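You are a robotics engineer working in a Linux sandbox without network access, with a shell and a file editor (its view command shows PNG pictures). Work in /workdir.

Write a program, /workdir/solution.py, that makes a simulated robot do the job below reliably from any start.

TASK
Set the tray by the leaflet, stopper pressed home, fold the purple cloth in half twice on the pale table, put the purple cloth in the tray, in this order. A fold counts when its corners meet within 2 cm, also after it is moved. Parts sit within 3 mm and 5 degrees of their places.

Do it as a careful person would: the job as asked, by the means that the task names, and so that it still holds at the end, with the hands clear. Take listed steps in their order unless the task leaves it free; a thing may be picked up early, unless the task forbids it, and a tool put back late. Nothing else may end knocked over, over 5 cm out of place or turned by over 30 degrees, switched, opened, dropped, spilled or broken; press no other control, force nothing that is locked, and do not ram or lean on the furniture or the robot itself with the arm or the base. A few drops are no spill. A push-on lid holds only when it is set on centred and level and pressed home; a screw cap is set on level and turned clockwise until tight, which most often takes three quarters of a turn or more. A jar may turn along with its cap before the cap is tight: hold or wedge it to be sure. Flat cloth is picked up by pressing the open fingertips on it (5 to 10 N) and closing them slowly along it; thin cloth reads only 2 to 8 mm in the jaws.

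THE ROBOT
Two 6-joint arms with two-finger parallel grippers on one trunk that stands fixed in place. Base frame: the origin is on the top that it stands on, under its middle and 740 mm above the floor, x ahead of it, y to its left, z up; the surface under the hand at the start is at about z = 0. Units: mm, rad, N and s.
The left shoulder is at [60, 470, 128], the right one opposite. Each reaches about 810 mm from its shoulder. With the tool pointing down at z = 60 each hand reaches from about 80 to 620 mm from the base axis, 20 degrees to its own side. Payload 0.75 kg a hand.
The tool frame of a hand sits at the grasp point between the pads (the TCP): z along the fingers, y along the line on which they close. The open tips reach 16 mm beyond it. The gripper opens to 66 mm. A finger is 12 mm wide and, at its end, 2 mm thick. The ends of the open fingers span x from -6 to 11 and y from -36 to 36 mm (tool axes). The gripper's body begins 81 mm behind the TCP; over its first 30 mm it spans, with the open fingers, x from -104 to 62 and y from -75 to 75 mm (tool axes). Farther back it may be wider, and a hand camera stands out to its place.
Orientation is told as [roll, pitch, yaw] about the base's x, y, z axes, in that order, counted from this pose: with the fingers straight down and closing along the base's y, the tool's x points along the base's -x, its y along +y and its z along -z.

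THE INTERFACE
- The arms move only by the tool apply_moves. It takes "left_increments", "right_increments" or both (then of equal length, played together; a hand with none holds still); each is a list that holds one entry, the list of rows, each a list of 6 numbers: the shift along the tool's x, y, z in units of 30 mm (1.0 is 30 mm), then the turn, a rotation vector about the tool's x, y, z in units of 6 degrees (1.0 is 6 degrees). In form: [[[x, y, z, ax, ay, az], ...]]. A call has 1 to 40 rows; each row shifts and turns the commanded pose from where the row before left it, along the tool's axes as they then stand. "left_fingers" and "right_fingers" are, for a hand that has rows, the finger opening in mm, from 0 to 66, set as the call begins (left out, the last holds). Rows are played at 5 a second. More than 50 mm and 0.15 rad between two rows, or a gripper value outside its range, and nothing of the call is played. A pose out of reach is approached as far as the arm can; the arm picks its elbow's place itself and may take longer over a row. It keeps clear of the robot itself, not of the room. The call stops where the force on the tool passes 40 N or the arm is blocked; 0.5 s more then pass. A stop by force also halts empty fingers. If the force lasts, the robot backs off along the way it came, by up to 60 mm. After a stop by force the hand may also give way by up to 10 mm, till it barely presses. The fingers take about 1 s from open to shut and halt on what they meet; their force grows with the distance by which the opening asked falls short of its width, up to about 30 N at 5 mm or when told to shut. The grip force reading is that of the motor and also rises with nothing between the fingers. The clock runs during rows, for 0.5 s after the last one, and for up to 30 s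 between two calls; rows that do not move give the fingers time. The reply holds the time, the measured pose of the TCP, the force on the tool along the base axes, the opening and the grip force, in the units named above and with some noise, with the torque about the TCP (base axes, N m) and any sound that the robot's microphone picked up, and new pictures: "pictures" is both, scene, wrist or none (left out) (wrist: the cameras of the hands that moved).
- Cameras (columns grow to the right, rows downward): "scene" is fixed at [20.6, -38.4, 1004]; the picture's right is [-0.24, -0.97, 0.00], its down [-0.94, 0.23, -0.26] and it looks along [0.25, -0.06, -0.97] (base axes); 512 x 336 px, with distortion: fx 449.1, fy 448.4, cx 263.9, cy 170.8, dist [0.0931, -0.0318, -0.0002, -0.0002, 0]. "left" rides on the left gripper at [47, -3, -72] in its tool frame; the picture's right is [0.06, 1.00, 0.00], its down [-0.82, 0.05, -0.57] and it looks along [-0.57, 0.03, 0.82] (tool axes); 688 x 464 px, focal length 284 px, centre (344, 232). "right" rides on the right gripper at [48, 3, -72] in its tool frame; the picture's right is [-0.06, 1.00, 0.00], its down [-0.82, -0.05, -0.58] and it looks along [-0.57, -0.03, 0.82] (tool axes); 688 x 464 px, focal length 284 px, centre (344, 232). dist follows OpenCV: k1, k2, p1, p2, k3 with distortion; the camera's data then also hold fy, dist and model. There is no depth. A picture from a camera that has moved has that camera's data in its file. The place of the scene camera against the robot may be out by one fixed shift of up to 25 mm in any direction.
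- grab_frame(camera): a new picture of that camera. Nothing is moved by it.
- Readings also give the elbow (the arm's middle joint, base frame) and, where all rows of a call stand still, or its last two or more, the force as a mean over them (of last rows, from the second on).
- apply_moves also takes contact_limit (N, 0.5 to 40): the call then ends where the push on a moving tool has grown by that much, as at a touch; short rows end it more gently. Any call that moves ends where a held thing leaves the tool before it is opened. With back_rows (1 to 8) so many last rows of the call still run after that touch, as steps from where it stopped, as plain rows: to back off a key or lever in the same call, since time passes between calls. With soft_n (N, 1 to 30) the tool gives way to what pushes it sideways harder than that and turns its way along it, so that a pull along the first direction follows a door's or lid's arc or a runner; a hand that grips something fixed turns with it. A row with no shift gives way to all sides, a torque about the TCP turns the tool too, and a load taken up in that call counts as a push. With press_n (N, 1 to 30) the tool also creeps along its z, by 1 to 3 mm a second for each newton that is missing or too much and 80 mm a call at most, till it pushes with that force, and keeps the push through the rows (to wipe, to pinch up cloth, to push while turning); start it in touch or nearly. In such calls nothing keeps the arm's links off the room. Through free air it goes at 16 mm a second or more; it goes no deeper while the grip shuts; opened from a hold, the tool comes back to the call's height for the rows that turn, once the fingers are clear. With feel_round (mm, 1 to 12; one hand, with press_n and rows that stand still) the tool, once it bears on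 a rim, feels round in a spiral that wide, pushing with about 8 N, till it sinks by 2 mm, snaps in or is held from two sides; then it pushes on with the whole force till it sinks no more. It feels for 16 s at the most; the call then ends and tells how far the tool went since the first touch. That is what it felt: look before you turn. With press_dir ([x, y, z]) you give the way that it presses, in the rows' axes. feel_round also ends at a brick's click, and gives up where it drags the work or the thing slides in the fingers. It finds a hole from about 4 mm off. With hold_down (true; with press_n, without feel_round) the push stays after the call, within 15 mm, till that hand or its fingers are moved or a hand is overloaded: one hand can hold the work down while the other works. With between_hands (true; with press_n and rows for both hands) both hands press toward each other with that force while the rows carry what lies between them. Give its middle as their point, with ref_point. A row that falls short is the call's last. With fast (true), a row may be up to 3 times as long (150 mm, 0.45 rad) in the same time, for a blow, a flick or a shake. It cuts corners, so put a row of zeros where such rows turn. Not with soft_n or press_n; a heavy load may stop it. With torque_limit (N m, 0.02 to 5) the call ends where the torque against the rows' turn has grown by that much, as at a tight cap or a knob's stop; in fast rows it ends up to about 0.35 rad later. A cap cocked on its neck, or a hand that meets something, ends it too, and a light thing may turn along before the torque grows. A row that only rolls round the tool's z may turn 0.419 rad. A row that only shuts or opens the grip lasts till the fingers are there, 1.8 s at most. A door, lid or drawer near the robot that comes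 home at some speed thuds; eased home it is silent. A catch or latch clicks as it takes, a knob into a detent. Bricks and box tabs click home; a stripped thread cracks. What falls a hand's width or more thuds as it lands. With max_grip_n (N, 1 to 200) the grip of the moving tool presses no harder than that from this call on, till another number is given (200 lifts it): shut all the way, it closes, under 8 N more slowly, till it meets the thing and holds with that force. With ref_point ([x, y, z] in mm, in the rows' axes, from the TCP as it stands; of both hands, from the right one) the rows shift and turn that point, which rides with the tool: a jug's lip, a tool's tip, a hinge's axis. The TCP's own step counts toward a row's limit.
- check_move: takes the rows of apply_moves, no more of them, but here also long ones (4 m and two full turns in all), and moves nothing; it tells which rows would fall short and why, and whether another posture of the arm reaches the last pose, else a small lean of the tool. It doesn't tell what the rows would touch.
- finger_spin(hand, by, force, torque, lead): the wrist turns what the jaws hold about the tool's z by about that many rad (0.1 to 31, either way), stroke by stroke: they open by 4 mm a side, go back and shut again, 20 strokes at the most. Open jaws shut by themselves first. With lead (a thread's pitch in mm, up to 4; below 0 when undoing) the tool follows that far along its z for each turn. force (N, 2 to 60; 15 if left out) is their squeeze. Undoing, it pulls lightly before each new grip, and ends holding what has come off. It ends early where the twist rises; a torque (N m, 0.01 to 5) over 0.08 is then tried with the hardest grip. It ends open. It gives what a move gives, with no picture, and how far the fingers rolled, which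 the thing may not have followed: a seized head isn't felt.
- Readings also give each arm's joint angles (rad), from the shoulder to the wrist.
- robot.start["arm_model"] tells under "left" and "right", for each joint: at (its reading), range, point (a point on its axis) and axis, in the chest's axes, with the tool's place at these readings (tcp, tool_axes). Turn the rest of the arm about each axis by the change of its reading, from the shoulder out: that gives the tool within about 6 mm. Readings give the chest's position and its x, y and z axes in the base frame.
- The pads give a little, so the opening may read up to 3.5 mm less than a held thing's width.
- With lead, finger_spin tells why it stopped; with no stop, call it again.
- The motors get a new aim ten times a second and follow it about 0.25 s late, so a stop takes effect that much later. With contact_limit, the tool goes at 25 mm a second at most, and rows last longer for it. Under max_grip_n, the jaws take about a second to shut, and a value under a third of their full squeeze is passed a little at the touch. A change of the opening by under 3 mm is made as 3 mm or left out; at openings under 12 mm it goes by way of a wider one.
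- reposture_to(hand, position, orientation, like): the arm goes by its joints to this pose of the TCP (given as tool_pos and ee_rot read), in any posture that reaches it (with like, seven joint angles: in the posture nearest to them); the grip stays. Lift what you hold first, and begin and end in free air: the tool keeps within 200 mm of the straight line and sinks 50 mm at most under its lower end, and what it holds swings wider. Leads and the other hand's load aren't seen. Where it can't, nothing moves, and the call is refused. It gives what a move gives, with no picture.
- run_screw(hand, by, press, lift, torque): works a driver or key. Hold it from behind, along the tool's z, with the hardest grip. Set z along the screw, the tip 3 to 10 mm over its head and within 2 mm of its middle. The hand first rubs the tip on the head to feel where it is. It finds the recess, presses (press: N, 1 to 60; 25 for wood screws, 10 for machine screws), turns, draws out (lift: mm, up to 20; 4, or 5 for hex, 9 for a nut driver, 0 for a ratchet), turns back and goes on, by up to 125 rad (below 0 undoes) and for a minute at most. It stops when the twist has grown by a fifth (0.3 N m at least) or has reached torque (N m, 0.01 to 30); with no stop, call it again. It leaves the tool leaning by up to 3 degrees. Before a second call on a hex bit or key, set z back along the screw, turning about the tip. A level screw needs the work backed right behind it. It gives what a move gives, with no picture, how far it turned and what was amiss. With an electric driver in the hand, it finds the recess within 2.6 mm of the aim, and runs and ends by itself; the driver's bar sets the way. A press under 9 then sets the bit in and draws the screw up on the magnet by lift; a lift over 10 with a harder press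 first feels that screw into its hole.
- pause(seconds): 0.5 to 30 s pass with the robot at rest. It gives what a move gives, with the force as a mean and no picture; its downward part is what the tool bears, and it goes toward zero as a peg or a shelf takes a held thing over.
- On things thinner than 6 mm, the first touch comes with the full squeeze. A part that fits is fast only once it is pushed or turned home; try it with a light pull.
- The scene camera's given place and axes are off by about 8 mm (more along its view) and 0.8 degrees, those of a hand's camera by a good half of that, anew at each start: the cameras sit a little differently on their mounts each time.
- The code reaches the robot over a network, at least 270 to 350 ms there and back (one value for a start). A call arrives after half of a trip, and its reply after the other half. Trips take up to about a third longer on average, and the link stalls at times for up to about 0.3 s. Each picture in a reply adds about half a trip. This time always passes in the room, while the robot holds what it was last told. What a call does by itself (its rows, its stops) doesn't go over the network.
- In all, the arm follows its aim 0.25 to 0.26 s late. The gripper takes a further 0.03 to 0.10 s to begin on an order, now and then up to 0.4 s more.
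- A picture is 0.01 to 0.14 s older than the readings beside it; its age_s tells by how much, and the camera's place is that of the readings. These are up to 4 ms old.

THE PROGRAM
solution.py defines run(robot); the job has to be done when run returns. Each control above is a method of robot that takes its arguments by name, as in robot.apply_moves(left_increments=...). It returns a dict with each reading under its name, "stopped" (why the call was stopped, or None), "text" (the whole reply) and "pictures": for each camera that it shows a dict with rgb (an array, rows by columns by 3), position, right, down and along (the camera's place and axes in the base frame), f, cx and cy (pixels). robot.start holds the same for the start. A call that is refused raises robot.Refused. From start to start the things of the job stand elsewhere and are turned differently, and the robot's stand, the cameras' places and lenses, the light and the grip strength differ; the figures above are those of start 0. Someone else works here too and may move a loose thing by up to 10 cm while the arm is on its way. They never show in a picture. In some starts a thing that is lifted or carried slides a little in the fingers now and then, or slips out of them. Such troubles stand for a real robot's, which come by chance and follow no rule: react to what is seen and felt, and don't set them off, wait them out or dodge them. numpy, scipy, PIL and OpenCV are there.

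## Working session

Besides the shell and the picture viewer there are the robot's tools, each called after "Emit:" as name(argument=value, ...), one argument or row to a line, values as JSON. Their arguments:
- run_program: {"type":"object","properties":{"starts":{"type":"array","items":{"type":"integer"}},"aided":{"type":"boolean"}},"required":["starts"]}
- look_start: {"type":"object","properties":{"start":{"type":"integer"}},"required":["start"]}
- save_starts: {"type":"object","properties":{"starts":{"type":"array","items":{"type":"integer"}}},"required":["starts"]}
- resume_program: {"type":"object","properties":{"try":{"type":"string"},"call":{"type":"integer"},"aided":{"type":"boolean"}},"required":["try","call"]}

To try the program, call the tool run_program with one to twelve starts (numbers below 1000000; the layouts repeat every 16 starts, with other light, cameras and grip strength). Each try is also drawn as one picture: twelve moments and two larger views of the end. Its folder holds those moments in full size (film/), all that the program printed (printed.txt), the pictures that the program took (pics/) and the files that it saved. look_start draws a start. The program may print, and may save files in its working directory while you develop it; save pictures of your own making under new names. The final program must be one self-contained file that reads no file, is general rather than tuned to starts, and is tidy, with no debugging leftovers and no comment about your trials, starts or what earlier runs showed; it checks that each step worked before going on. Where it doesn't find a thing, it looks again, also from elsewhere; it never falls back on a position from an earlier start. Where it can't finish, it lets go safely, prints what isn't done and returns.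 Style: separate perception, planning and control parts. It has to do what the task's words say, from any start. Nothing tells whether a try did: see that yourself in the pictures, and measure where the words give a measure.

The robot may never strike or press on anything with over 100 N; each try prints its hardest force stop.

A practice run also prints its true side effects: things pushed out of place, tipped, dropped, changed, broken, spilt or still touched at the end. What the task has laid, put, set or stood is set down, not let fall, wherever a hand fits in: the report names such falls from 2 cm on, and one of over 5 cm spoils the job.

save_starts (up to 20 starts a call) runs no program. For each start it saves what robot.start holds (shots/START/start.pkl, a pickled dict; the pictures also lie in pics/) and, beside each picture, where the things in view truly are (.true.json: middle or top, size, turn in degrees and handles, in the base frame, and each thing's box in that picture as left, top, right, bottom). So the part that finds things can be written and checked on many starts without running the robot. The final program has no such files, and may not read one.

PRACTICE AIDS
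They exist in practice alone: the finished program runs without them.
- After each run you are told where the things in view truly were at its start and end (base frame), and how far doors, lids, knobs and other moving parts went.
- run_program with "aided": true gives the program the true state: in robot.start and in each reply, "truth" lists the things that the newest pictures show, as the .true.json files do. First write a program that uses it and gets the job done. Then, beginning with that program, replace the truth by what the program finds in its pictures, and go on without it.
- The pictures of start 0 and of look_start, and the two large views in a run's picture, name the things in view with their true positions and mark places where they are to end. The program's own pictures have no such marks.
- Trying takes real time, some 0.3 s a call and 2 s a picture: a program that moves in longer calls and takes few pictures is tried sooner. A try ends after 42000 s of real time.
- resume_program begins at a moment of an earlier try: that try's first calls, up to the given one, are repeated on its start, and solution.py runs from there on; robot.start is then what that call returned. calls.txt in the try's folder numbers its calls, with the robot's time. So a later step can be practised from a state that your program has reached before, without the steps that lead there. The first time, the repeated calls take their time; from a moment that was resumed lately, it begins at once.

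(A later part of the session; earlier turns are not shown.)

```bash
cd /workdir && cat src/75_cloth_work.py
```

```text
# =============================================================================
# Control: the cloth
# =============================================================================

class Rumpled(Setback):
    """The cloth has to be spread anew. Its argument is the view that shows this."""


@dataclass
class Hold:
    """A hand's pinch on the cloth."""
    axes: np.ndarray    # of the hand when it pinched
    body: float         # heading from the pinch into the cloth at that time
    span: float         # the opening for letting go

    def axes_for(self, body, lean=0.0):
        """The hand's axes at which the cloth leaves the pinch toward a heading, leaning back from it."""
        return tilting(body, -lean) @ turn((body - self.body) * UP) @ self.axes


class ClothWork:
    """Spreads the cloth, folds it twice and lays it in the tray."""

    def __init__(self, crew):
        self.crew, self.rig, self.arms, self.room = crew, crew.rig, crew.arms, crew.room
        self.holds = {}
        self.misses = 0

    @property
    def centre(self):
        return work_centre(self.room)

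    # ---- looking -------------------------------------------------------------

    def overview(self):
        """The cloth from above, from four places over the work area."""
        views, (x, y) = [], self.centre
        self.rise(HANDS)
        for ahead in (-70, 60):
            self.rig.move({hand: Pose(np.array([x + ahead, y + 150 * side, 245]),
                                      hand_axes(-side * np.pi / 2, 0.08)) for hand, side in SIDE.items()},
                          fingers=dict.fromkeys(HANDS, FULL_OPEN), rest=2, pictures="wrist")
            views += [self.rig.picture(hand) for hand in HANDS]
        [keep(v, "over") for v in views]; show_top(TopView(views), "Tover"); say("overview", cl())  #D
        return TopView(views)

    def wide_view(self):
        """The cloth wherever it lies."""
        self.crew.park(*HANDS)
        return TopView(self.crew.look_round(SURVEY))

    def close_view(self, hand, xy, yaw, height=120):
        """The cloth round a place, from one hand."""
        pose = leaning(self.room, self.arms[hand], at(xy - 25 * along(yaw), height), hand_axes(yaw))
        return TopView([self.crew.look(hand, pose, opening=FULL_OPEN)], self.room.level(xy) + 1.5)

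    def tray_view(self):
        """The cloth in the tray, looking along each of its four edges from straight above."""
        box, views = self.room.compartment, []
        for quarter, aside in ((0, 70), (0, -70), (1, 80), (1, -80)):
            yaw = wrap(box.yaw, np.pi / 2) + quarter * np.pi / 2
            xy = box.centre - 30 * along(yaw) + aside * along(yaw + np.pi / 2)
            stand = leaning(self.room, self.arms["right"], at(xy, 170), hand_axes(yaw))
            views.append(self.crew.look("right", stand, opening=FULL_OPEN))
        return TopView(views, TRAY_FLOOR + 2.5, True)

    # ---- handling ------------------------------------------------------------

    def rise(self, hands, level=110):
        low = {hand: raised(self.arms[hand], self.arms[hand].pose, level) for hand in hands
               if self.arms[hand].pose.p[2] < level - 10}
        if low:
            self.rig.move(low)

    def touch_down(self, poses, span):
        """Presses open finger tips on the cloth. Returns the poses that are then commanded."""
        def lifted(heights):
            return {hand: pose.shifted(heights[hand] * UP) for hand, pose in poses.items()}

        self.rig.move({hand: route(self.room, self.arms[hand], pose, hand_points(span))
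                       for hand, pose in lifted(dict.fromkeys(poses, 60)).items()},
                      fingers=dict.fromkeys(poses, span))
        self.rig.move(lifted(dict.fromkeys(poses, 25)))
        self.rig.settle(lifted(dict.fromkeys(poses, 25)), 1.0, 2)
        depths = dict.fromkeys(poses, -1.5)
        for _ in range(5):
            pressed = lifted(depths)
            self.rig.move(pressed, step=10, touching=True)
            lags = {hand: self.arms[hand].pose.p[2] - pressed[hand].p[2] for hand in poses}
            light = [hand for hand in poses
                     if lags[hand] < 2 or lags[hand] < 5.5 and self.arms[hand].force[2] < 6]
            if not light:
                break
            for hand in light:
                depths[hand] -= max(3.2 - lags[hand], 1.5)
        return pressed

    def lift_off(self, poses):
        """Lifts shut fingers just clear of the table. Returns the hands that hold cloth."""
        for _ in range(3):
            if not self.rig.move({hand: pose.shifted(10 * UP) for hand, pose in poses.items()}, step=8,
                                 rest=4, fingers=dict.fromkeys(poses, 0), touching=True):
                break
        for hand in poses:
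            self.arms[hand].rebase(None, None)
        return [hand for hand in poses if self.arms[hand].opening > 1.0]

    def pinch(self, poses, span):
        """Pinches the cloth up with one hand or both. Returns the hands that hold it."""
        self.touch_down(poses, span)
        t0 = DEV["clock"]; down = [(self.arms[h].tips - poses[h].apply(TIPS), self.arms[h].force[2]) for h in poses]  #D
        self.rig.fingers(dict.fromkeys(poses, 0), rows=2)
        first = [self.arms[h].opening for h in poses]  #D
        holding = self.lift_off(poses)
        say("pinch", list(poses), span, down, DEV["clock"] - t0, first, [self.arms[h].opening for h in poses])  #D
        return holding

    def make_way(self, holder, xy):
        """Leans a hand that holds the cloth back from a place at which the other hand is to work."""
        arm = self.arms[holder]
        lean = 1.3 * crowding(dist(arm.tips[:2], xy))
        if lean and holder in self.holds:
            axes = tilting(heading(arm.tips[:2] - xy), lean) @ hand_axes(arm.pose.yaw)
            self.rig.move({holder: leaning(self.room, arm, arm.tips, axes)})

    def take(self, hand, grip):
        """Looks closely and pinches the cloth; a tip is pinched across the line that halves it."""
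        arm, body, prefer = self.arms[hand], grip.body, None if grip.at_tip else grip.body
        self.make_way(OTHER[hand], grip.spot)
        for span in (40, 44, 50, 56):
            yaw = pinch_pose(self.room, arm, grip.spot, body, prefer)[1]
            top = self.close_view(hand, grip.xy + 25 * grip.at_tip * along(body), yaw)
            if grip.at_tip:
                grip = Grip(top.tip(-along(body), grip.xy), body)
            spot = top.pinch_spot(grip.spot, body, span, 5 if grip.at_tip else 7)
            xy = grip.xy; show_top(top, "aim", [spot], box=(max(0, int(xy[0]) - 90), max(0, int(xy[0]) - 90) + 180, int(xy[1]) - 90, int(xy[1]) + 90))  #D
            if finger_room(self.room, spot, body, span) < 10:
                break
            pose, prefer = pinch_pose(self.room, arm, spot, body, yaw)
            self.make_way(OTHER[hand], spot)
            if self.pinch({hand: pose}, span):
                self.holds[hand] = Hold(hand_axes(prefer), body, span)
                return
        raise Setback("the cloth cannot be pinched up")

    def carry(self, paths, bodies, step=20, rest=1, tilts=None, lean=0.0):
        """Moves the pinches through points; the cloth is to leave them toward the given headings."""
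        poses = {}
        for hand, points in paths.items():
            axes = [self.holds[hand].axes_for(body, lean) for body in np.broadcast_to(bodies[hand], len(points))]
            poses[hand] = [leaning(self.room, self.arms[hand], point, tilt @ upright)
                           for point, upright, tilt in zip(points, axes, tilts or itertools.repeat(np.eye(3)))]
        self.rig.move(poses, step=step, rest=rest)
        say("holding", [(h, self.arms[h].opening, self.arms[h].grip) for h in paths])  #D
        if any(self.arms[hand].opening < 1.0 for hand in paths):
            raise Setback("the cloth has slipped out of the fingers")

    def drape(self, folds, width):
        """Lifts the crease that the hands hold `width` apart, lays the cloth down by it and lets go."""
        left, right = (self.arms[hand].tips[:2] for hand in HANDS)
        plan = plan_drape(self.room, folds)
        lifts, lays = plan.stations((left + right) / 2, heading(left - right))
        for stations, step, rest in ((lifts, 20, 5), (lays, 15, 1)):
            self.carry({hand: [station.tips(side, width) for station in stations]
                        for hand, side in SIDE.items()},
                       {hand: [station.across + np.pi * (side > 0) for station in stations]
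                        for hand, side in SIDE.items()},
                       step, rest, [station.tilt for station in stations], 0.0 if folds else crowding(width))
            say("hung" if rest > 1 else "laid", folds, self.arms["left"].tips, cl()); rest > 1 and scene(self.rig, "hung")  #D
        if plan.tilt:
            self.release(HANDS, False)
        else:
            self.stroke_down(HANDS, plan.way)

    def stroke_down(self, hands, way):
        """Lets go of a crease that has been laid, and strokes it flat toward a heading."""
        arms = {hand: self.arms[hand] for hand in hands}
        self.rig.fingers(dict.fromkeys(hands, 12), rows=2)
        self.rig.move({hand: leaning(self.room, arm, arm.tips + at(30 * along(way), 6), arm.pose.R)
                       for hand, arm in arms.items()}, step=10, touching=True)
        self.draw_back(hands)

    def draw_back(self, hands):
        for hand in hands:
            del self.holds[hand]
        self.rig.move({hand: raised(self.arms[hand], backed_off(self.arms[hand].pose, 70), 0)
                       for hand in hands}, step=20)

    def release(self, hands, press=True):
        """Lets go and draws back; with `press`, the tips open along the table."""
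        if press:
            self.rig.move({hand: tips_at(at(self.arms[hand].tips, 0.0), self.arms[hand].pose.R)
                           for hand in hands}, step=8, touching=True)
        self.rig.fingers({hand: self.holds[hand].span for hand in hands}, rows=2)
        self.draw_back(hands)

    def lay_aside(self):
        """After a setback: lowers what the hands still hold over the work area, and lets go."""
        (x, y), self.holds = self.centre, {}
        holding = [hand for hand, arm in self.arms.items() if arm.shut and 0.6 < arm.opening < 14]
        try:
            if len(holding) == 1 and self.arms[holding[0]].tips[2] > 40:
                hand, arm = holding[0], self.arms[holding[0]]
                self.crew.park(OTHER[hand])
                axes, end = hand_axes(arm.pose.yaw), (x, y + 70 * SIDE[hand])
                points = at(arm.tips, max(arm.tips[2], 300)), at(end, 300), at(end, 50)
                self.rig.move({hand: [leaning(self.room, arm, point, axes) for point in points]}, step=20)
        except Setback:
            pass
        self.crew.put_everything_down()

    def move_off(self, part):
        """Lifts the heap off a part, or just away if the part is unknown, and lowers it elsewhere."""
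        room, heap = self.room, self.room.cloth
        if not len(heap.base):
            raise Setback("the cloth cannot be seen")
        near = heap.base.mean(0) if part is None else part.centre[:2]
        spots = heap.base[(heap.distance(at_level(heap.base, 28)) < 2)
                          & (room.clearance(at_level(heap.base, 30)) > 28)]
        xy = min(spots if len(spots) else heap.base, key=lambda spot: dist(spot, near))
        hand = "left" if xy[1] > -10 else "right"
        self.crew.park(OTHER[hand])
        line = heading(near - xy)
        try:
            pose, yaw = pinch_pose(room, self.arms[hand], xy, line)
        except Setback:
            line = self.arms[hand].bearing(xy)
            pose, yaw = pinch_pose(room, self.arms[hand], xy, line)
        if not (self.pinch({hand: pose}, 40) or self.pinch({hand: pose}, 50)):
            raise Setback("the cloth cannot be pinched up")
        self.holds[hand] = Hold(hand_axes(yaw), line, 44)
        places, gaps = room.free_spots((250, 400), (-140, 80), cloth=False)
        gaps = np.minimum(gaps, np.linalg.norm(places - near, axis=1) - 30)
        place = places[np.argmax(np.minimum(gaps, 130) + 0.15 * places[:, 0])]
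        self.carry({hand: [at(xy, 160), at(xy, 340), at(place, 370)]}, {hand: line}, 20, 3)
        self.carry({hand: [at(place, 200), at(place, 55)]}, {hand: line})
        self.release([hand], False)

    # ---- spreading -----------------------------------------------------------

    def stretch_out(self, hand, hang=375):
        """Lays the cloth out in a line by one pinch. Returns a view, its far tip and its length."""
        side, (x, y), arm = SIDE[hand], self.centre, self.arms[hand]
        body = {hand: -side * np.pi / 2}
        start, end = np.array([x - 30, y - side * 110]), np.array([x - 30, y + side * (hang - 75)])
        self.crew.park(OTHER[hand])
        lift = 300 if self.room.tray.aside(arm.tips) < -10 and arm.tips[2] < 35 else 120
        self.carry({hand: [at(arm.tips, lift), at((x - 30, y), hang + 45)]}, body, 30, 4)
        self.carry({hand: laying_path(start, end, hang, 50)}, body, 25)
        stand = np.array([x - 30, y + side * min(10, hang - 290)])
        top = self.close_view(OTHER[hand], stand, side * np.pi / 2, 200)
        tip = top.far_tip(arm.tips[:2], body[hand])
        length = dist(tip, arm.tips[:2]) + 0.5 * arm.tips[2]
        show_top(top, "Tline", [tip]); say("line", hand, length, cl())  #D
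        if side * tip[1] > 55 and length < min(hang - 60, 290):
            return self.stretch_out(hand, max(length + 30, 200))
        return top, tip, length

    def change_over(self, holder, grip):
        """One hand lets go, and the other takes the cloth. Returns the latter."""
        self.release([holder], False)
        self.crew.park(holder)
        self.take(OTHER[holder], grip)
        return OTHER[holder]

    def lay_diagonal(self, hand, ahead):
        """Lays the cloth that is held near two opposite corners down ahead (1) or back (-1).

        Frees one hand. Returns a view and the tip that the cloth trails, a corner between those two.
        """
        other, side, (x, y) = OTHER[hand], SIDE[hand], self.centre
        width = dist(self.arms[hand].tips, self.arms[other].tips)
        lanes = {hand: y + side * width / 2, other: y - side * width / 2}
        bodies = {hand: -side * (np.pi / 2 + 0.33 * ahead), other: side * (np.pi / 2 + 0.83 * ahead)}
        start, end = (115, x + 130) if ahead > 0 else (x + 150, x - 130)
        self.carry({name: [at((x, lane), 260)] for name, lane in lanes.items()}, bodies, 25, 4,
                   lean=crowding(width))
        self.carry({name: laying_path(np.array([start, lanes[name]]), np.array([end, lanes[name]]), 210, height)
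                    for name, height in ((hand, 20), (other, 42))}, bodies, lean=crowding(width))
        self.release([hand], False)
        stand = np.array([x - 70 * ahead, y + side * max(15, 170 - width / 2)])
        top = self.close_view(hand, stand, -side * (np.pi / 2 - 0.97 * ahead), 200)
        return top, top.tip((-ahead, 0))

    def open_out(self, hand, top, tip):
        """From a line, takes the two ends of a crease along the stripes and lays the cloth open by it.

        If the second end does not show, the same hand takes the cloth by a new tip and False is returned.
        """
        other, corner = OTHER[hand], top.corner(tip)
        way = 0.0 if top.is_striped_along(corner.hem(0.0)[1], tip, 80) else np.pi
        first = corner_grip(top, tip, way)
        self.take(other, first)
        self.holds[other].body = corner.hem(way)[1]
        top, tip = self.lay_diagonal(hand, np.cos(way))
        second = corner_grip(top, tip, SIDE[hand] * np.pi / 2)
        reach = dist(top.corner(tip).point, self.arms[other].tips[:2])
        show_top(top, "Tpair", [second.xy]); say("pair", reach, "sm"[int(way > 1)] + "ht"[first.at_tip] + "ht"[second.at_tip] + "x="[int(top.is_striped_along(second.body, tip, 80))] * (not second.at_tip), cl())  #D
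        if second.at_tip or not (215 < reach < 315 and top.is_striped_along(second.body, tip, 80)):
            self.change_over(other, Grip(tip, top.inward(tip, 60)))
            return False
        self.take(hand, second)
        sure = reach > 245 and not first.at_tip
        self.drape(0, min(CLOTH - 26, np.inf if sure else dist(self.arms[hand].tips, self.arms[other].tips)))
        return True

    def spread(self, top):
        """Goes hand over hand until the cloth lies in a long line, and opens it out from there."""
        grips = first_grips(self.room, self.arms, top)
        if not grips:
            raise Setback("the cloth lies where the fingers cannot take it")
        hand, grip = grips[self.misses % len(grips)]
        self.misses += 1
        show_top(top, "Tfirst", [grip.xy]); say("SPREAD", self.misses, hand, grip.xy, grip.at_tip, len(grips), cl())  #D
        self.crew.park(OTHER[hand])
        self.take(hand, grip)
        enough = 305
        for _ in range(10):
            top, tip, length = self.stretch_out(hand)
            self.misses = 0
            if length < enough:
                hand, enough = self.change_over(hand, Grip(tip, top.inward(tip, 60))), max(enough - 35, 235)
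            elif self.open_out(hand, top, tip):
                return
            else:
                enough = 270
        raise Setback("no two corners of the cloth can be found")

    def stroke_out(self, hand, corner, gap):
        """Flattens a corner that is turned up: one finger pins the cloth, the other sweeps over it."""
        arm, outward = self.arms[hand], corner.bisector + np.pi
        pin = at(corner.point - (gap + 40) * along(outward), 0)
        axes = pinch_pose(self.room, arm, pin[:2], outward + np.pi / 2)[0].R
        poses = {opening: straddle(axes, pin, outward, opening, 3) for opening in (18, 30, 42, 54, FULL_OPEN)}
        push = self.touch_down({hand: poses[18]}, 18)[hand].p - poses.pop(18).p
        for opening, pose in poses.items():
            self.rig.move({hand: pose.shifted(push)}, fingers={hand: opening}, touching=True)
            say("stroke", self.arms[hand].opening, self.arms[hand].tips - at(corner.point, 0), self.arms[hand].force)  #D
        self.rig.move({hand: backed_off(arm.pose, 30)}, step=15, touching=True)
        arm.rebase(None, None)
        keep(self.rig.look(hand), "stroked"); say("stroked", cl())  #D

    def open_view(self):
        """An overview of the cloth lying open. It folds well only if the first fold runs along the stripes."""
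        top = self.overview()
        if not (top.opened and top.is_striped_along(np.pi / 2, top.opened.centre, 150)):
            raise Rumpled(top)
        return top

    def smooth(self):
        """Turns the open cloth over until the near hem and the one on the flap have both been seen clean."""
        flap_is_clean = False
        for turns in range(6):
            top = self.open_view()
            blunt = top.ears(0.8 * EAR)
            for hand, corner in blunt.items():
                self.stroke_out(hand, corner, top.gap(corner.point))
            if blunt:
                top = self.open_view()
            if top.ears() and turns > 1:
                break
            if flap_is_clean and top.hem_is_clean() and top.opened.size[0] > CLOTH - FLAP - 13:
                return top
            if self.fold(top, top.opened, 0):
                flap_is_clean = top.hem_is_clean()
        else:
            top = self.overview()
        raise Rumpled(top)

    # ---- folding and stowing -------------------------------------------------

    def still_there(self, top, poses):
        """Brings the hands over their poses and looks whether the cloth lies as it did."""
        self.rig.move({hand: pose.shifted(60 * UP) for hand, pose in poses.items()}, pictures="wrist")
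        [keep(self.rig.picture(hand), "hover") for hand in poses]  #D
        return TopView([self.rig.picture(hand) for hand in poses]).agrees_with(top)

    def take_crease(self, poses, bodies):
        """Pinches a single layer with both hands."""
        holding = self.pinch(poses, 44)
        if len(holding) < 2:
            holding += self.pinch({hand: pose for hand, pose in poses.items() if hand not in holding}, 48)
        self.holds = {hand: Hold(poses[hand].R, bodies[hand], 44) for hand in holding}

    def take_ridge(self, poses, bodies):
        """Takes two layers with both hands.

        Only where the layers are joined does a pinch get both. Lifted there, they rise into a
        ridge, which the other hand clamps at its foot.
        """
        first = closed_side(self.room)
        second = OTHER[first]
        if not (self.pinch({first: poses[first]}, 50) or self.pinch({first: poses[first]}, 50)):
            return
        self.holds[first] = Hold(poses[first].R, bodies[first], 14)
        ridge = sloping(poses, first)
        self.rig.move({first: ridge[first], second: ridge[second].shifted(40 * UP)}, step=10)
        for height, opening in ((5, 56), (11, 30), (17, 16), (22, 0)):
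            lifted = {hand: pose.shifted(height * UP) for hand, pose in ridge.items()}
            self.rig.move(lifted, step=10 if opening > 50 else 2, fingers={second: opening}, touching=True)
            keep(self.rig.look(second), "tent"); say("tent", self.arms[first].opening, self.arms[second].opening, cl())  #D
        self.rig.fingers({second: 0}, rows=2)
        if self.arms[second].opening > 1.0:
            self.holds[second] = Hold(poses[second].R, bodies[second], 14)
        keep(self.rig.look(first), "two")  #D

    def fold(self, top, sheet, folds):
        """Lays the cloth anew so that it has so many folds; with none, it is turned over.

        Returns False if it has been left lying, because it was moved or a pinch has failed.
        """
        ends = crease_ends(self.room, top, sheet, folds)
        poses = crease_poses(self.room, self.arms, ends)
        for hand, pose in poses.items():
            self.crew.travel(hand, pose.shifted((0, SIDE[hand] * 110, 90)), opening=FULL_OPEN)
        if self.still_there(top, poses):
            take = self.take_crease if folds < 2 else self.take_ridge
            take(poses, {hand: heading(ends[OTHER[hand]] - ends[hand]) for hand in HANDS})
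        taken = len(self.holds) == 2
        if taken:
            self.drape(folds, dist(*ends.values()) - 2)
        elif self.holds:
            self.release(list(self.holds))
        self.rig.move({hand: raised(arm, arm.pose.shifted((0, SIDE[hand] * 100, 0)), 130)
                       for hand, arm in self.arms.items()})
        return taken

    def scoop(self, pose, outward, span):
        """Clamps all layers of a fold: the inner finger stays put and the outer one sweeps the edge up."""
        arm = self.arms["right"]
        anchor, lead = pose.apply(TIPS)[:2] - span / 2 * along(outward), 0.0
        down = self.touch_down({"right": pose}, span)["right"]
        for opening in np.linspace(span, 14, 4)[1:]:
            goal = down.shifted(at(((opening - span) / 2 - lead) * along(outward), 0))
            self.rig.move({"right": goal}, fingers={"right": opening}, touching=True)
            creep = (arm.tips[:2] - anchor) @ along(outward) - arm.opening / 2
            lead = np.clip(lead + 0.7 * creep, -4, 6)
            say("step", arm.opening, creep, arm.tips[2], arm.force)  #D
        goal = goal.shifted(at(-4 * along(outward), 0))
        self.rig.move({"right": goal}, fingers={"right": 0}, touching=True, rest=4)
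        self.rig.fingers({"right": 0}, rows=2)
        self.lift_off({"right": arm.pose})
        keep(self.rig.look("right"), "scoop"); say("scooped", arm.opening, spread(), cl())  #D

    def stow(self, top, sheet, depth):
        """Carries the packet by its last fold into the tray. Returns False if it is still on the table."""
        arm, span, outward = self.arms["right"], depth + 9, sheet.yaw
        pose, yaw = scoop_pose(self.room, arm, top.edge(sheet.centre, along(outward)), outward, depth, span)
        self.crew.park("left")
        self.crew.travel("right", pose.shifted(70 * UP), opening=FULL_OPEN)
        if not self.still_there(top, {"right": pose}):
            return False
        self.scoop(pose, outward, span)
        self.holds["right"] = Hold(hand_axes(yaw), outward + np.pi, 14)
        if not 1.9 < arm.opening < 5.6:
            self.stroke_down(["right"], outward)
            return False
        path, ways = stowing_path(self.room, arm.tips[:2], outward)
        self.carry({"right": path}, {"right": ways + np.pi}, 14)
        keep(self.rig.look("right"), "scoop"); say("over", spread(), cl())  #D
        self.stroke_down(["right"], ways[-1])
        return True

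    def is_stowed(self):
        """Whether the cloth lies within the compartment, with the outline of a good double fold."""
        top = self.tray_view()
        show_top(top, "Ttray", box=(40, 560, -520, 230)); say("tray", cl())  #D
        return bool(top.folded(2)) and self.room.compartment.aside(top.outline).max() < 3

    def fold_and_stow(self, before_stowing):
        """Folds the open cloth twice and lays it in the tray, looking at it after each step."""
        folds, depths = 0, [18, 15, 20]
        top = self.smooth()
        sheet = top.opened
        for _ in range(8):
            if folds < 2:
                folds += self.fold(top, sheet, folds + 1)
            else:
                before_stowing()
                if self.stow(top, sheet, depths.pop(0)):
                    if self.is_stowed():
                        return
                    raise Setback("the cloth does not lie well in the tray")
            top = self.overview()
            sheet = top.folded(folds, 1.0) if folds else top.opened and top.hem_is_clean() and top.opened
            if not sheet or not depths:
                break
        raise Rumpled(top)

    def do(self, before_stowing):
        """Starts afresh from spreading until the folded cloth is seen in the tray."""
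        top = None
        for _ in range(24):
            if DEV["clock"] > DEV["until"]: break  #D
            self.room.cloth = None
            try:
                self.spread(top or self.wide_view())
                self.fold_and_stow(before_stowing)
                say("DONE", spread())  #D
                if DEV["clock"] < DEV["again"]: top = None; continue  #D
                return
            except Rumpled as rumpled:
                top = rumpled.args[0]
            except Setback:
                say("SETBACK", sys.exc_info()[1])  #D
                self.lay_aside()
                top = None
        raise Unfinished("the cloth is not folded twice and in the tray")
```

```bash
cd /workdir && cat src/30_cloth_seeing.py src/45_cloth_planning.py
```

```text
# =============================================================================
# Perception: the cloth
# =============================================================================

CLOTH = 290.0       # the cloth's side
FLAP = 48.0         # the strip that is doubled over while the cloth hangs open between the hands
EAR = 12.0          # a corner that falls short by more than this is turned in, not just wrinkled
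QUADRANTS = np.array([(1, 1), (-1, 1), (-1, -1), (1, -1)])


def grown(mask, radius):
    return ndimage.distance_transform_edt(~mask) <= radius if mask.any() else mask


def largest_patch(mask):
    labels, count = ndimage.label(mask)
    if not count:
        return mask
    return ndimage.binary_fill_holes(labels == np.argmax(np.bincount(labels.ravel())[1:]) + 1)


def cloth_pixels(view, dark_ground=False):
    """Masks of the purple cloth with its white stripes, and of bare wood."""
    red, blue, light = view.tints
    glare = grown(~grown(view.rgb[..., 1] < 250, 6), 6)
    sunlit = (view.rgb[..., 2] > 248) & (blue + view.cast[1] > 0.08) & (red > 0.04)
    clear = view.clear & ~glare
    purple = ndimage.binary_opening(((blue > 0.24) & (red > -0.12) & (light > 45) | sunlit) & clear,
                                    iterations=2)
    cloth = grown(purple, 12) & (blue > 0.0) & (red > -0.15) & clear
    if dark_ground and purple.any():
        cloth &= light > np.where(purple, 0.4, 0.6) * np.median(light[purple])
    cloth = ndimage.binary_propagation(purple & cloth, mask=ndimage.binary_opening(cloth))
    wood = (blue < -0.04) & (red > 0.04) & (light > 50)
    return cloth, view.clear & ~cloth & (dark_ground | wood | glare)


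def shirt_pixels(view):
    red, blue, light = view.tints
    yellow = ndimage.binary_opening((blue < -0.45) & (red < -0.55 * blue) & (light > 30), iterations=3)
    return grown(yellow, 8)


class Heap:
    """The space that a heap of cloth may take up: a mound over the footprint that the views show."""

    STEP = 8.0

    def __init__(self, views, masks, area, height, smoothing):
        xs, ys = np.arange(*area[:2], self.STEP), np.arange(*area[2:], self.STEP)
        spots = lattice(xs, ys)
        base = (vote(views, masks, at_level(spots, 3.0)) > 0.65).reshape(len(xs), len(ys))
        base = largest_patch(~grown(~grown(largest_patch(base), smoothing), smoothing))
        tops = np.minimum(10 + 1.3 * self.STEP * ndimage.distance_transform_edt(base), height) * base
        self.base = spots[base.ravel()]
        self.tree = cKDTree(np.concatenate([at_level(spots[tops.ravel() > z], z)
                                            for z in np.arange(3.0, height, self.STEP)]))

    def distance(self, points):
        return np.minimum(self.tree.query(points, distance_upper_bound=150)[0], 150) - self.STEP / 2


@dataclass
class Corner:
    """The place where two hems meet at a right angle, or would if the tip were not curled."""
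    point: np.ndarray
    bisector: float

    def hem(self, toward):
        """The headings along the hem that runs more toward a direction, and from it into the cloth."""
        side = np.sign(wrap(toward - self.bisector))
        return self.bisector + side * np.pi / 4, self.bisector - side * np.pi / 4


class TopView:
    """The cloth's outline on the table at one pixel per mm, carved from several views."""

    CORNER, SIZE = np.array([0.0, -520.0]), (600, 940)

    def __init__(self, views, level=1.5, dark_ground=False):
        grid = np.stack([*np.meshgrid(*map(np.arange, self.SIZE), indexing="ij")], -1) + self.CORNER
        grid = np.concatenate([grid, np.full(self.SIZE + (1,), level)], -1)
        cloth, bare = np.zeros(self.SIZE, np.float32), np.zeros(self.SIZE, np.float32)
        self.rgb, sharpest = np.zeros(self.SIZE + (3,), np.uint8), np.zeros(self.SIZE)
        for view in views:
            pixels = view.project(grid).astype(np.float32)
            masks = np.dstack([*cloth_pixels(view, dark_ground), view.clear]).astype(np.float32)
            masks = cv2.remap(masks, pixels, None, cv2.INTER_LINEAR)
            weight = (view.camera.p[2] / np.sum((grid - view.camera.p) ** 2, -1) * 300) ** 2
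            cloth += weight * masks[..., 0]
            bare += weight * masks[..., 1]
            better = weight * (masks[..., 2] > 0.99) > sharpest
            self.rgb[better] = cv2.remap(view.rgb, pixels, None, cv2.INTER_LINEAR)[better]
            sharpest[better] = weight[better]
        self.bare = bare > 0.6 * cloth + 1e-3
        self.cloth = largest_patch(ndimage.binary_opening((cloth > 0.01) & ~self.bare))
        self.depth = (ndimage.distance_transform_edt(self.cloth)
                      - ndimage.distance_transform_edt(~self.cloth))
        contours = cv2.findContours(self.cloth.astype(np.uint8), cv2.RETR_EXTERNAL,
                                    cv2.CHAIN_APPROX_NONE)[0]
        if not contours:
            raise Setback("the cloth cannot be seen")
        self.outline = max(contours, key=len)[:, 0, ::-1] + self.CORNER

    def sample(self, image, points):
        return ndimage.map_coordinates(image, (np.asarray(points, float) - self.CORNER).T, order=1)

    def gap(self, point):
        """How far a point lies outside the cloth."""
        return -self.sample(self.depth, [point])[0]

    @cached_property
    def spots(self):
        return np.argwhere(self.cloth) + self.CORNER

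    def agrees_with(self, earlier):
        """Whether the cloth still lies where an earlier view has shown it."""
        changed = self.bare & (earlier.depth > 7) | self.cloth & (earlier.depth < -25)
        say("changed", changed.sum())  #D
        return changed.sum() < 500

    def tip(self, direction, near=None, radius=45):
        """The outline's farthest point in a direction, if need be of those near a place."""
        points = self.outline
        if near is not None:
            points = points[np.linalg.norm(points - near, axis=1) < radius]
        if not len(points):
            raise Setback("the cloth is not where it should be")
        reach = points @ unit(direction)
        return points[reach > reach.max() - 1.0].mean(0)

    def far_tip(self, origin, toward):
        """The tip that lies farthest from a place toward a heading; a clean corner is preferred."""
        tips = [self.tip(along(toward + swerve)) for swerve in (0.0, -0.5, 0.5)]
        return max(tips, key=lambda tip: dist(tip, origin) + 25 * self.is_corner(tip))

    def inward(self, point, radius=40):
        """The heading from a point of the outline into the cloth."""
        spots = self.spots - point
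        return heading(spots[np.linalg.norm(spots, axis=1) < radius].mean(0))

    def is_corner(self, tip):
        """Whether the cloth fills a right angle at a tip, as a corner that is not curled does."""
        radii = np.linalg.norm(self.spots - tip, axis=1)
        angles = [np.sum((a <= radii) & (radii < b)) * 2 / (b * b - a * a) for a, b in ((12, 25), (25, 45))]
        say("angles", np.degrees(angles))  #D
        return all(80 < angle < 112 for angle in np.degrees(angles))

    def weave(self, point, radius):
        """The heading of the stripes round a point, to which all hems run parallel or square."""
        pale = ndimage.gaussian_filter(self.rgb[..., 1] / (self.rgb[..., 2] + 1.0), 1.5)
        spots = self.spots[np.linalg.norm(self.spots - point, axis=1) < radius]
        spots = spots[self.sample(self.depth, spots) > 7]
        dx, dy = (self.sample(slope, spots) for slope in np.gradient(pale))
        return np.angle(-np.sum((dx + 1j * dy) ** 2)) / 2

    def is_striped_along(self, way, point, radius):
        return abs(wrap(self.weave(point, radius) - way, np.pi)) < np.pi / 4

    def corner(self, tip):
        """The corner at a tip of the outline."""
        inward = self.inward(tip, 60)
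        bisector = inward + wrap(self.weave(tip, 80) + np.pi / 4 - inward, np.pi / 2)
        axes = along(bisector + np.array([np.pi / 4, -np.pi / 4]))
        points = self.outline[np.linalg.norm(self.outline - tip, axis=1) < 60]
        return Corner(np.percentile(points @ axes.T, 10, axis=0) @ axes, bisector)

    def edge(self, start, direction):
        """The last point of the cloth on a line from `start`."""
        line = start + np.arange(0, 260, 0.5)[:, None] * unit(direction)
        inside = np.flatnonzero(self.sample(self.depth, line) > 0.5)
        if not len(inside):
            raise Setback("the cloth is not where it should be")
        return line[inside[-1]]

    def pinch_spot(self, target, yaw, span, margin=5.0):
        """The place nearest to `target` where both open finger tips bear on cloth."""
        offsets = lattice(np.arange(-70, 71), np.arange(-70, 71))
        spots = target + offsets[np.argsort(np.linalg.norm(offsets, axis=1))]
        for aside in (-1, 0, 1):
            foot = aside * (span / 2 + 1) * along(yaw + np.pi / 2)
            spots = spots[self.sample(self.depth, spots + foot) >= margin]
        if not len(spots):
            raise Setback("there is no place to pinch the cloth")
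        return spots[0]

    def rectangle(self, size):
        """The rectangle of about a given size that runs along the most of the outline."""
        points = self.outline[::3]

        def score(rows, width):
            local = np.einsum("nmi,nji->nmj", points - rows[:, None, :2],
                              along(rows[:, 2:3] + np.array([0, np.pi / 2])))
            beyond = (np.abs(local) - rows[:, None, 3:] / 2).max(-1)
            return (np.exp(-(beyond / width) ** 2) - ramp(beyond, width, 4 * width)).mean(1)

        shifts = np.arange(-30, 31, 10)
        rows = lattice(*(c + shifts for c in self.spots.mean(0)), np.radians(np.arange(-45, 45, 5)), size[:1], size[1:])
        best = rows[np.argmax(score(rows, 10))]
        for width in (8, 4):
            best, support = climb(lambda rows: score(rows, width), best, [3, 3, 0.02, 4, 4], 4)
        return Slab((*best[3:], 0), best[:2], best[2], support)

    def flaws(self, sheet):
        """How far the cloth falls short of a rectangle's corners, and misses points along its sides."""
        corners = np.array([sheet.point(*(sign * sheet.size[:2] / 2)) for sign in QUADRANTS])
        sides = np.linspace(corners, np.roll(corners, -1, 0), 21)[3:-3]
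        return -self.sample(self.depth, corners), np.abs(self.sample(self.depth, sides.reshape(-1, 2))).reshape(-1, 4).T

    @cached_property
    def opened(self):
        """The cloth as a rectangle if it lies more or less open, with a flap at its far side; else None."""
        sheet = self.rectangle(np.array([len(self.spots) / CLOTH, CLOTH]))
        c, (l, n, r, _) = self.flaws(sheet); say("opened", sheet.centre, np.array(sheet.size[:2]), np.degrees(sheet.yaw), sheet.support, c, l[3:].max(), n.max(), r[:-3].max())  #D
        return sheet if sheet.size[0] > 195 and abs(sheet.size[1] - CLOTH) < 18 and sheet.support > 0.4 else None

    def ears(self, least=EAR):
        """The near corners of the open cloth that are turned in, by their side."""
        sheet = self.opened
        corners = {hand: Corner(sheet.point(-sheet.size[0] / 2, side * sheet.size[1] / 2),
                                sheet.yaw - side * np.pi / 4) for hand, side in SIDE.items() if sheet}
        return {hand: corner for hand, corner in corners.items() if least < self.gap(corner.point) < 30}

    def hem_is_clean(self):
        """Whether the open cloth has a clean outline everywhere but at its flap."""
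        corners, (left, near, right, _) = self.flaws(self.opened)
        return (corners[1:3].max() < EAR and max(*left[3:], *near, *right[:-3]) < 7.5
                and -9 < self.opened.size[1] - CLOTH < 12)

    def folded(self, folds, leniency=0.0):
        """The cloth as a rectangle, if it has the clean outline that so many folds give; else None.

        Layers that miss each other make a folded side too long, by half of what they miss.
        """
        halved = np.array([folds > 1, True])
        size = CLOTH / (1 + halved)
        sheet = self.rectangle(size)
        (corners, sides), excess = self.flaws(sheet), sheet.size[:2] - size
        say("sheet", folds, sheet.centre, excess, np.degrees(sheet.yaw), sheet.support, corners, sides.max(1), spread())  #D
        clean = (corners.max() < 9 + 5 * leniency and sides.max() < 4.5 + 2.5 * leniency
                 and sheet.support > 0.88 - 0.18 * leniency)
        return sheet if clean and np.all((-9 < excess) & (excess < np.where(halved, 8 + 2 * leniency, 12))) else None


# =============================================================================
# Planning: the cloth
# =============================================================================

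TILT = 0.7          # how far the hands lean when they lay four layers, which a sharp bend would shift
TIP_INSET = 34.0    # of a pinch from the tip that it is to lift
SLOPE = 0.35        # of the ridge that rises behind a lifted pinch


def work_centre(room):
    """The middle of the free stretch of table on which the cloth is spread."""
    centres = lattice([min(275.0, room.leaflet.foot - 195)], np.arange(-140.0, 80.0, 5.0))
    points = at_level(centres[:, None] + lattice(*[np.linspace(-0.5, 0.5, 7) * CLOTH] * 2), 5)
    gaps = np.minimum(room.tray.distance(points), room.board.distance(points) + 10).min(1)
    return centres[np.argmax(np.minimum(gaps, 45) - 0.1 * np.abs(centres[:, 1]))]


def leaning(room, arm, point, axes):
    """The tool pose with the tips at a point, swung from `axes` no more than reach and room ask."""
    best, best_gap, bearing = None, -np.inf, arm.bearing(point)
    for lean in np.arange(0.0, 1.5, 0.05):
        for toward in (bearing, bearing + np.pi, heading(-point), 0.0)[:4 if 0 < lean < 0.7 else 1]:
            pose = tips_at(point, turn(lean * at(along(toward - np.pi / 2), 0)) @ axes)
            if arm.margin(pose) > 0.11:
                gap = room.clearance(pose.apply(HAND_BODY)).min()
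                if gap > 20:
                    return pose
                if gap > best_gap + 2:
                    best, best_gap = pose, gap
    if best_gap < 3:
        raise Setback(f"the {arm.name} hand cannot reach {np.round(point)}")
    return best


def pinch_pose(room, arm, xy, line, prefer=None):
    """The pose for a pinch at xy with the tool's x along a line, of the two ways round the better.

    Returns it with its yaw.
    """
    prefer = arm.bearing(xy) if prefer is None else prefer
    nearest = prefer + wrap(line - prefer, np.pi)
    level = max(room.level(xy + aside * along(line + np.pi / 2)) for aside in (-22, 0, 22))
    for yaw in (nearest, nearest - np.pi * np.sign(nearest - arm.bearing(xy))):
        for lean in np.arange(0.0, 0.9, 0.05):
            toward = yaw + np.pi * (np.cos(yaw - arm.bearing(xy)) < 0)
            pose = tips_at(at(xy, level), hand_axes(yaw, lean, toward))
            if (min(arm.margin(pose), arm.margin(pose.shifted(70 * UP))) > 0.1
                    and room.clearance(pose.apply(HAND_BODY)).min() > 10):
                return pose, yaw
    raise Setback(f"the {arm.name} hand cannot pinch at {np.round(xy)}")


def finger_room(room, xy, line, span):
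    """The room round both open tips of a pinch: on the table, on the board or in the compartment."""
    feet = xy + np.outer((-0.5, 0, 0.5), span * along(line + np.pi / 2))
    return np.maximum(room.clearance(at_level(feet, 18), board=False), -room.compartment.aside(feet)).min()


@dataclass
class Grip:
    """A place at which the cloth is to be pinched, and the heading from there into it."""
    xy: np.ndarray
    body: float
    at_tip: bool = True

    @property
    def spot(self):
        return self.xy + TIP_INSET * self.at_tip * along(self.body)


def grip_merit(room, arm, grip):
    """Rates how well a hand gets at a grip: 0 is ideal, None is not possible."""
    gap = finger_room(room, grip.spot, grip.body, 44)
    if gap < 12 + 8 * grip.at_tip:
        return None
    try:
        pose = pinch_pose(room, arm, grip.spot, grip.body)[0]
    except Setback:
        return None
    return min(gap - 30, 0) / 20 - angle_between(pose.R[:, 2], -UP)


def first_grips(room, arms, top):
    """Hands and grips by which cloth in any state can be lifted, the tip that sticks out most first.

    A corner that is tucked under comes before all: spread from there by the hand of the other
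    side, it ends up turned upward.
    """
    middle, depths, choices = work_centre(room), top.sample(top.depth, top.spots), []
    for hand, ear in top.ears().items():
        grip = Grip(ear.point, ear.bisector)
        choices += [(20.4, OTHER[hand], grip), (20.0, hand, grip)]
    tips = [top.tip(along(angle)) for angle in np.radians(np.arange(0, 360, 15))]
    tips = [tip for k, tip in enumerate(tips) if k == 0 or dist(tip, tips[k - 1]) > 12]
    heart, inner = top.spots[np.argmax(depths)], top.spots[depths > min(22, 0.8 * depths.max())]
    grips = [(np.linalg.norm((tip - heart) / (28, 20)), Grip(tip, top.inward(tip, 60))) for tip in tips]
    grips += [(-dist(spot, middle) / 300, Grip(spot, room.tray.yaw + quarter * np.pi / 2, False))
              for spot in inner[::len(inner) // 40 + 1] for quarter in (0, 1)]
    choices += [(worth, "left" if grip.xy[1] > middle[1] else "right", grip) for worth, grip in grips]
    merits = [grip_merit(room, arms[hand], grip) for _, hand, grip in choices]
    order = sorted((-choices[k][0] - merit, k) for k, merit in enumerate(merits) if merit is not None)
    return [choices[k][1:] for _, k in order]


def corner_grip(top, tip, toward):
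    """The grip for a flap's crease on one hem of a corner; the tip itself if that hem is not straight."""
    corner = top.corner(tip)
    way, inward = corner.hem(toward)
    line = corner.point + (FLAP + np.arange(-20, 21, 4))[:, None] * along(way)
    say("hem", top.sample(top.depth, line), top.sample(top.depth, [corner.point]))  #D
    if np.abs(top.sample(top.depth, line)).max() > 8:
        return Grip(tip, top.inward(tip, 60))
    return Grip(corner.point + FLAP * along(way), inward, False)


def crowding(width):
    """How far two hands that face each other have to lean back, to work so close together."""
    return 0.4 * (width < 240)


def laying_path(start, end, length, height, brush=45):
    """Points for laying down what hangs `length` below the tips, from `start` to `end`.

    The hem is brushed along the table first, so that it trails and does not curl under.
    """
    way = end - start
    first = min(1 - (length - brush - height + 12) / np.linalg.norm(way), 0.5)
    shares = [0, *np.linspace(first, 1, 6)]
    heights = [length + 8, *np.linspace(length - brush, height, 6)]
    return [at(start, length + 30)] + [at(start + share * way, z) for share, z in zip(shares, heights)]


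def sweeping_path(start, end, length, height):
    """Like a laying path, but arched, so that a curled hem is dragged open from its first touch on."""
    drops = np.array([0, 0.06, 0.14, 0.24, 0.4, 0.6, 0.8, 1])
    return [at(start, length + 30)] + [at(end + (1 - drop) ** 2.6 * (start - end), length + drop * (height - length))
                                       for drop in drops]


def tilting(way, angle):
    """The turn that leans a hand toward the way in which it lays, so that its fingers trail."""
    return turn(angle * at(along(way + np.pi / 2), 0))


@dataclass
class Station:
    """A place on the way of a crease that both hands hold."""
    middle: np.ndarray
    across: float       # heading from the right hand to the left
    tilt: np.ndarray

    def tips(self, side, width):
        return self.middle + at(side * width / 2 * along(self.across), 0)


@dataclass
class Drape:
    """Both hands lift a crease by its ends, and lay what hangs from it down along a path."""
    path: list
    across: float
    tilt: float = 0.0

    @property
    def way(self):
        return heading((self.path[-1] - self.path[0])[:2])

    def stations(self, middle, across):
        """The stations on the way up from where the crease lies, and those on the way down."""
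        lays = self.path[1:] + [self.path[-1] + at(18 * along(self.way), -2)]
        lifts = [at(middle, 70), *np.linspace(at(middle, self.path[0][2] + 15), self.path[0], 7)]
        headings = across + np.linspace(-1 / 6, 1, 8).clip(0) * wrap(self.across - across)
        return ([Station(point, turned, np.eye(3)) for point, turned in zip(lifts, headings)],
                [Station(point, self.across, tilting(self.way, self.tilt * (k > 0)))
                 for k, point in enumerate(lays)])


def closed_side(room):
    """The side toward which the first fold is laid."""
    return "left" if work_centre(room)[1] > -25 else "right"


def plan_drape(room, folds):
    """How the cloth is laid that is to have so many folds.

    Open, it is laid ahead; then to one side; then ahead again.
    """
    centre, side = work_centre(room), SIDE[closed_side(room)]
    if folds == 0:
        return Drape(sweeping_path(np.array([85, centre[1]]), centre + (100, 0), CLOTH - 42, 8), np.pi / 2)
    if folds == 1:
        path = laying_path(centre - (0, 100 * side), centre + (0, 65 * side), CLOTH / 2 - 15, 8)
        return Drape(path, np.pi * (side < 0))
    return Drape(laying_path(centre - (150, 0), centre + (20, 0), CLOTH / 2 - 17, 12, 28), np.pi / 2, TILT)


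def crease_ends(room, top, sheet, folds):
    """Where the hands pinch the crease that gives so many folds; for none, that of a flap."""
    ahead = (FLAP, CLOTH / 2, sheet.size[0] / 2)[folds] - sheet.size[0] / 2
    ends = {}
    for hand, side in SIDE.items():
        outward = along(sheet.yaw + side * np.pi / 2)
        inset = 10 if folds < 2 else 8 if hand == closed_side(room) else 23
        ends[hand] = top.edge(sheet.point(ahead, 0), outward) - inset * outward
    show_top(top, "Tends", list(ends.values()))  #D
    return ends


def crease_poses(room, arms, ends):
    """Poses for pinching both ends of a crease. Hands that are close together lean apart."""
    poses = {}
    for hand, xy in ends.items():
        inward = heading(ends[OTHER[hand]] - xy)
        if dist(*ends.values()) > 235:
            poses[hand] = pinch_pose(room, arms[hand], xy, inward, inward)[0]
        else:
            twist = wrap(inward + np.pi - arms[hand].bearing(xy - (45, 0)))
            yaw = inward + np.pi - twist + np.clip(twist, -2.85, 2.85)
            poses[hand] = tips_at(at(xy, 0), hand_axes(yaw, 0.35, yaw + np.pi))
    return poses


def sloping(poses, high):
    """The poses at the ends of a crease when one end has been lifted, as though all were one piece."""
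    top, foot = (poses[hand].apply(TIPS) for hand in (high, OTHER[high]))
    slope, lifted = tilting(heading(foot - top), SLOPE), top + dist(top, foot) * np.sin(SLOPE) * UP
    return {hand: Pose(lifted + slope @ (pose.p - top), slope @ pose.R) for hand, pose in poses.items()}


def straddle(axes, pin, outward, opening, rise):
    """The pose with one finger tip at `pin` and the other `opening` farther out and `rise` higher."""
    slope = tilting(outward, -rise / opening)
    return tips_at(pin + slope @ at(opening / 2 * along(outward), 0), slope @ axes)


def scoop_pose(room, arm, edge, outward, depth, span):
    """The pose that has one finger tip `depth` within an edge and the other, a little lower, outside.

    Returns it with its yaw.
    """
    xy = edge + (span / 2 - depth) * along(outward)
    pose, yaw = pinch_pose(room, arm, xy, outward + np.pi / 2)
    return tips_at(at(xy, 1.5), turn(4 / span * at(along(outward + np.pi / 2), 0)) @ pose.R), yaw


def stowing_path(room, start, way):
    """Points for drawing the packet by its last fold over the rim, and the headings that it takes on."""
    box = room.compartment
    ends = [start, start + 70 * along(way), box.point(-220, 0), box.point(-24, 0)]
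    shares = np.linspace(0, 1, 14)[1:, None]
    curve = sum(weight * shares ** k * (1 - shares) ** (3 - k) * end
                for k, (weight, end) in enumerate(zip((1, 3, 3, 1), ends)))
    path = [at(xy, min(25 + 15 * k, 65)) for k, xy in enumerate(curve)]
    path += [at(box.point(26, 0), 30), at(box.point(52, 0), TRAY_FLOOR + 7)]
    tail, ways = start - 75 * along(way), []
    for point in path:
        ways.append(heading(point[:2] - tail))
        tail = point[:2] - 75 * along(ways[-1])
    return path, np.array(ways)
```

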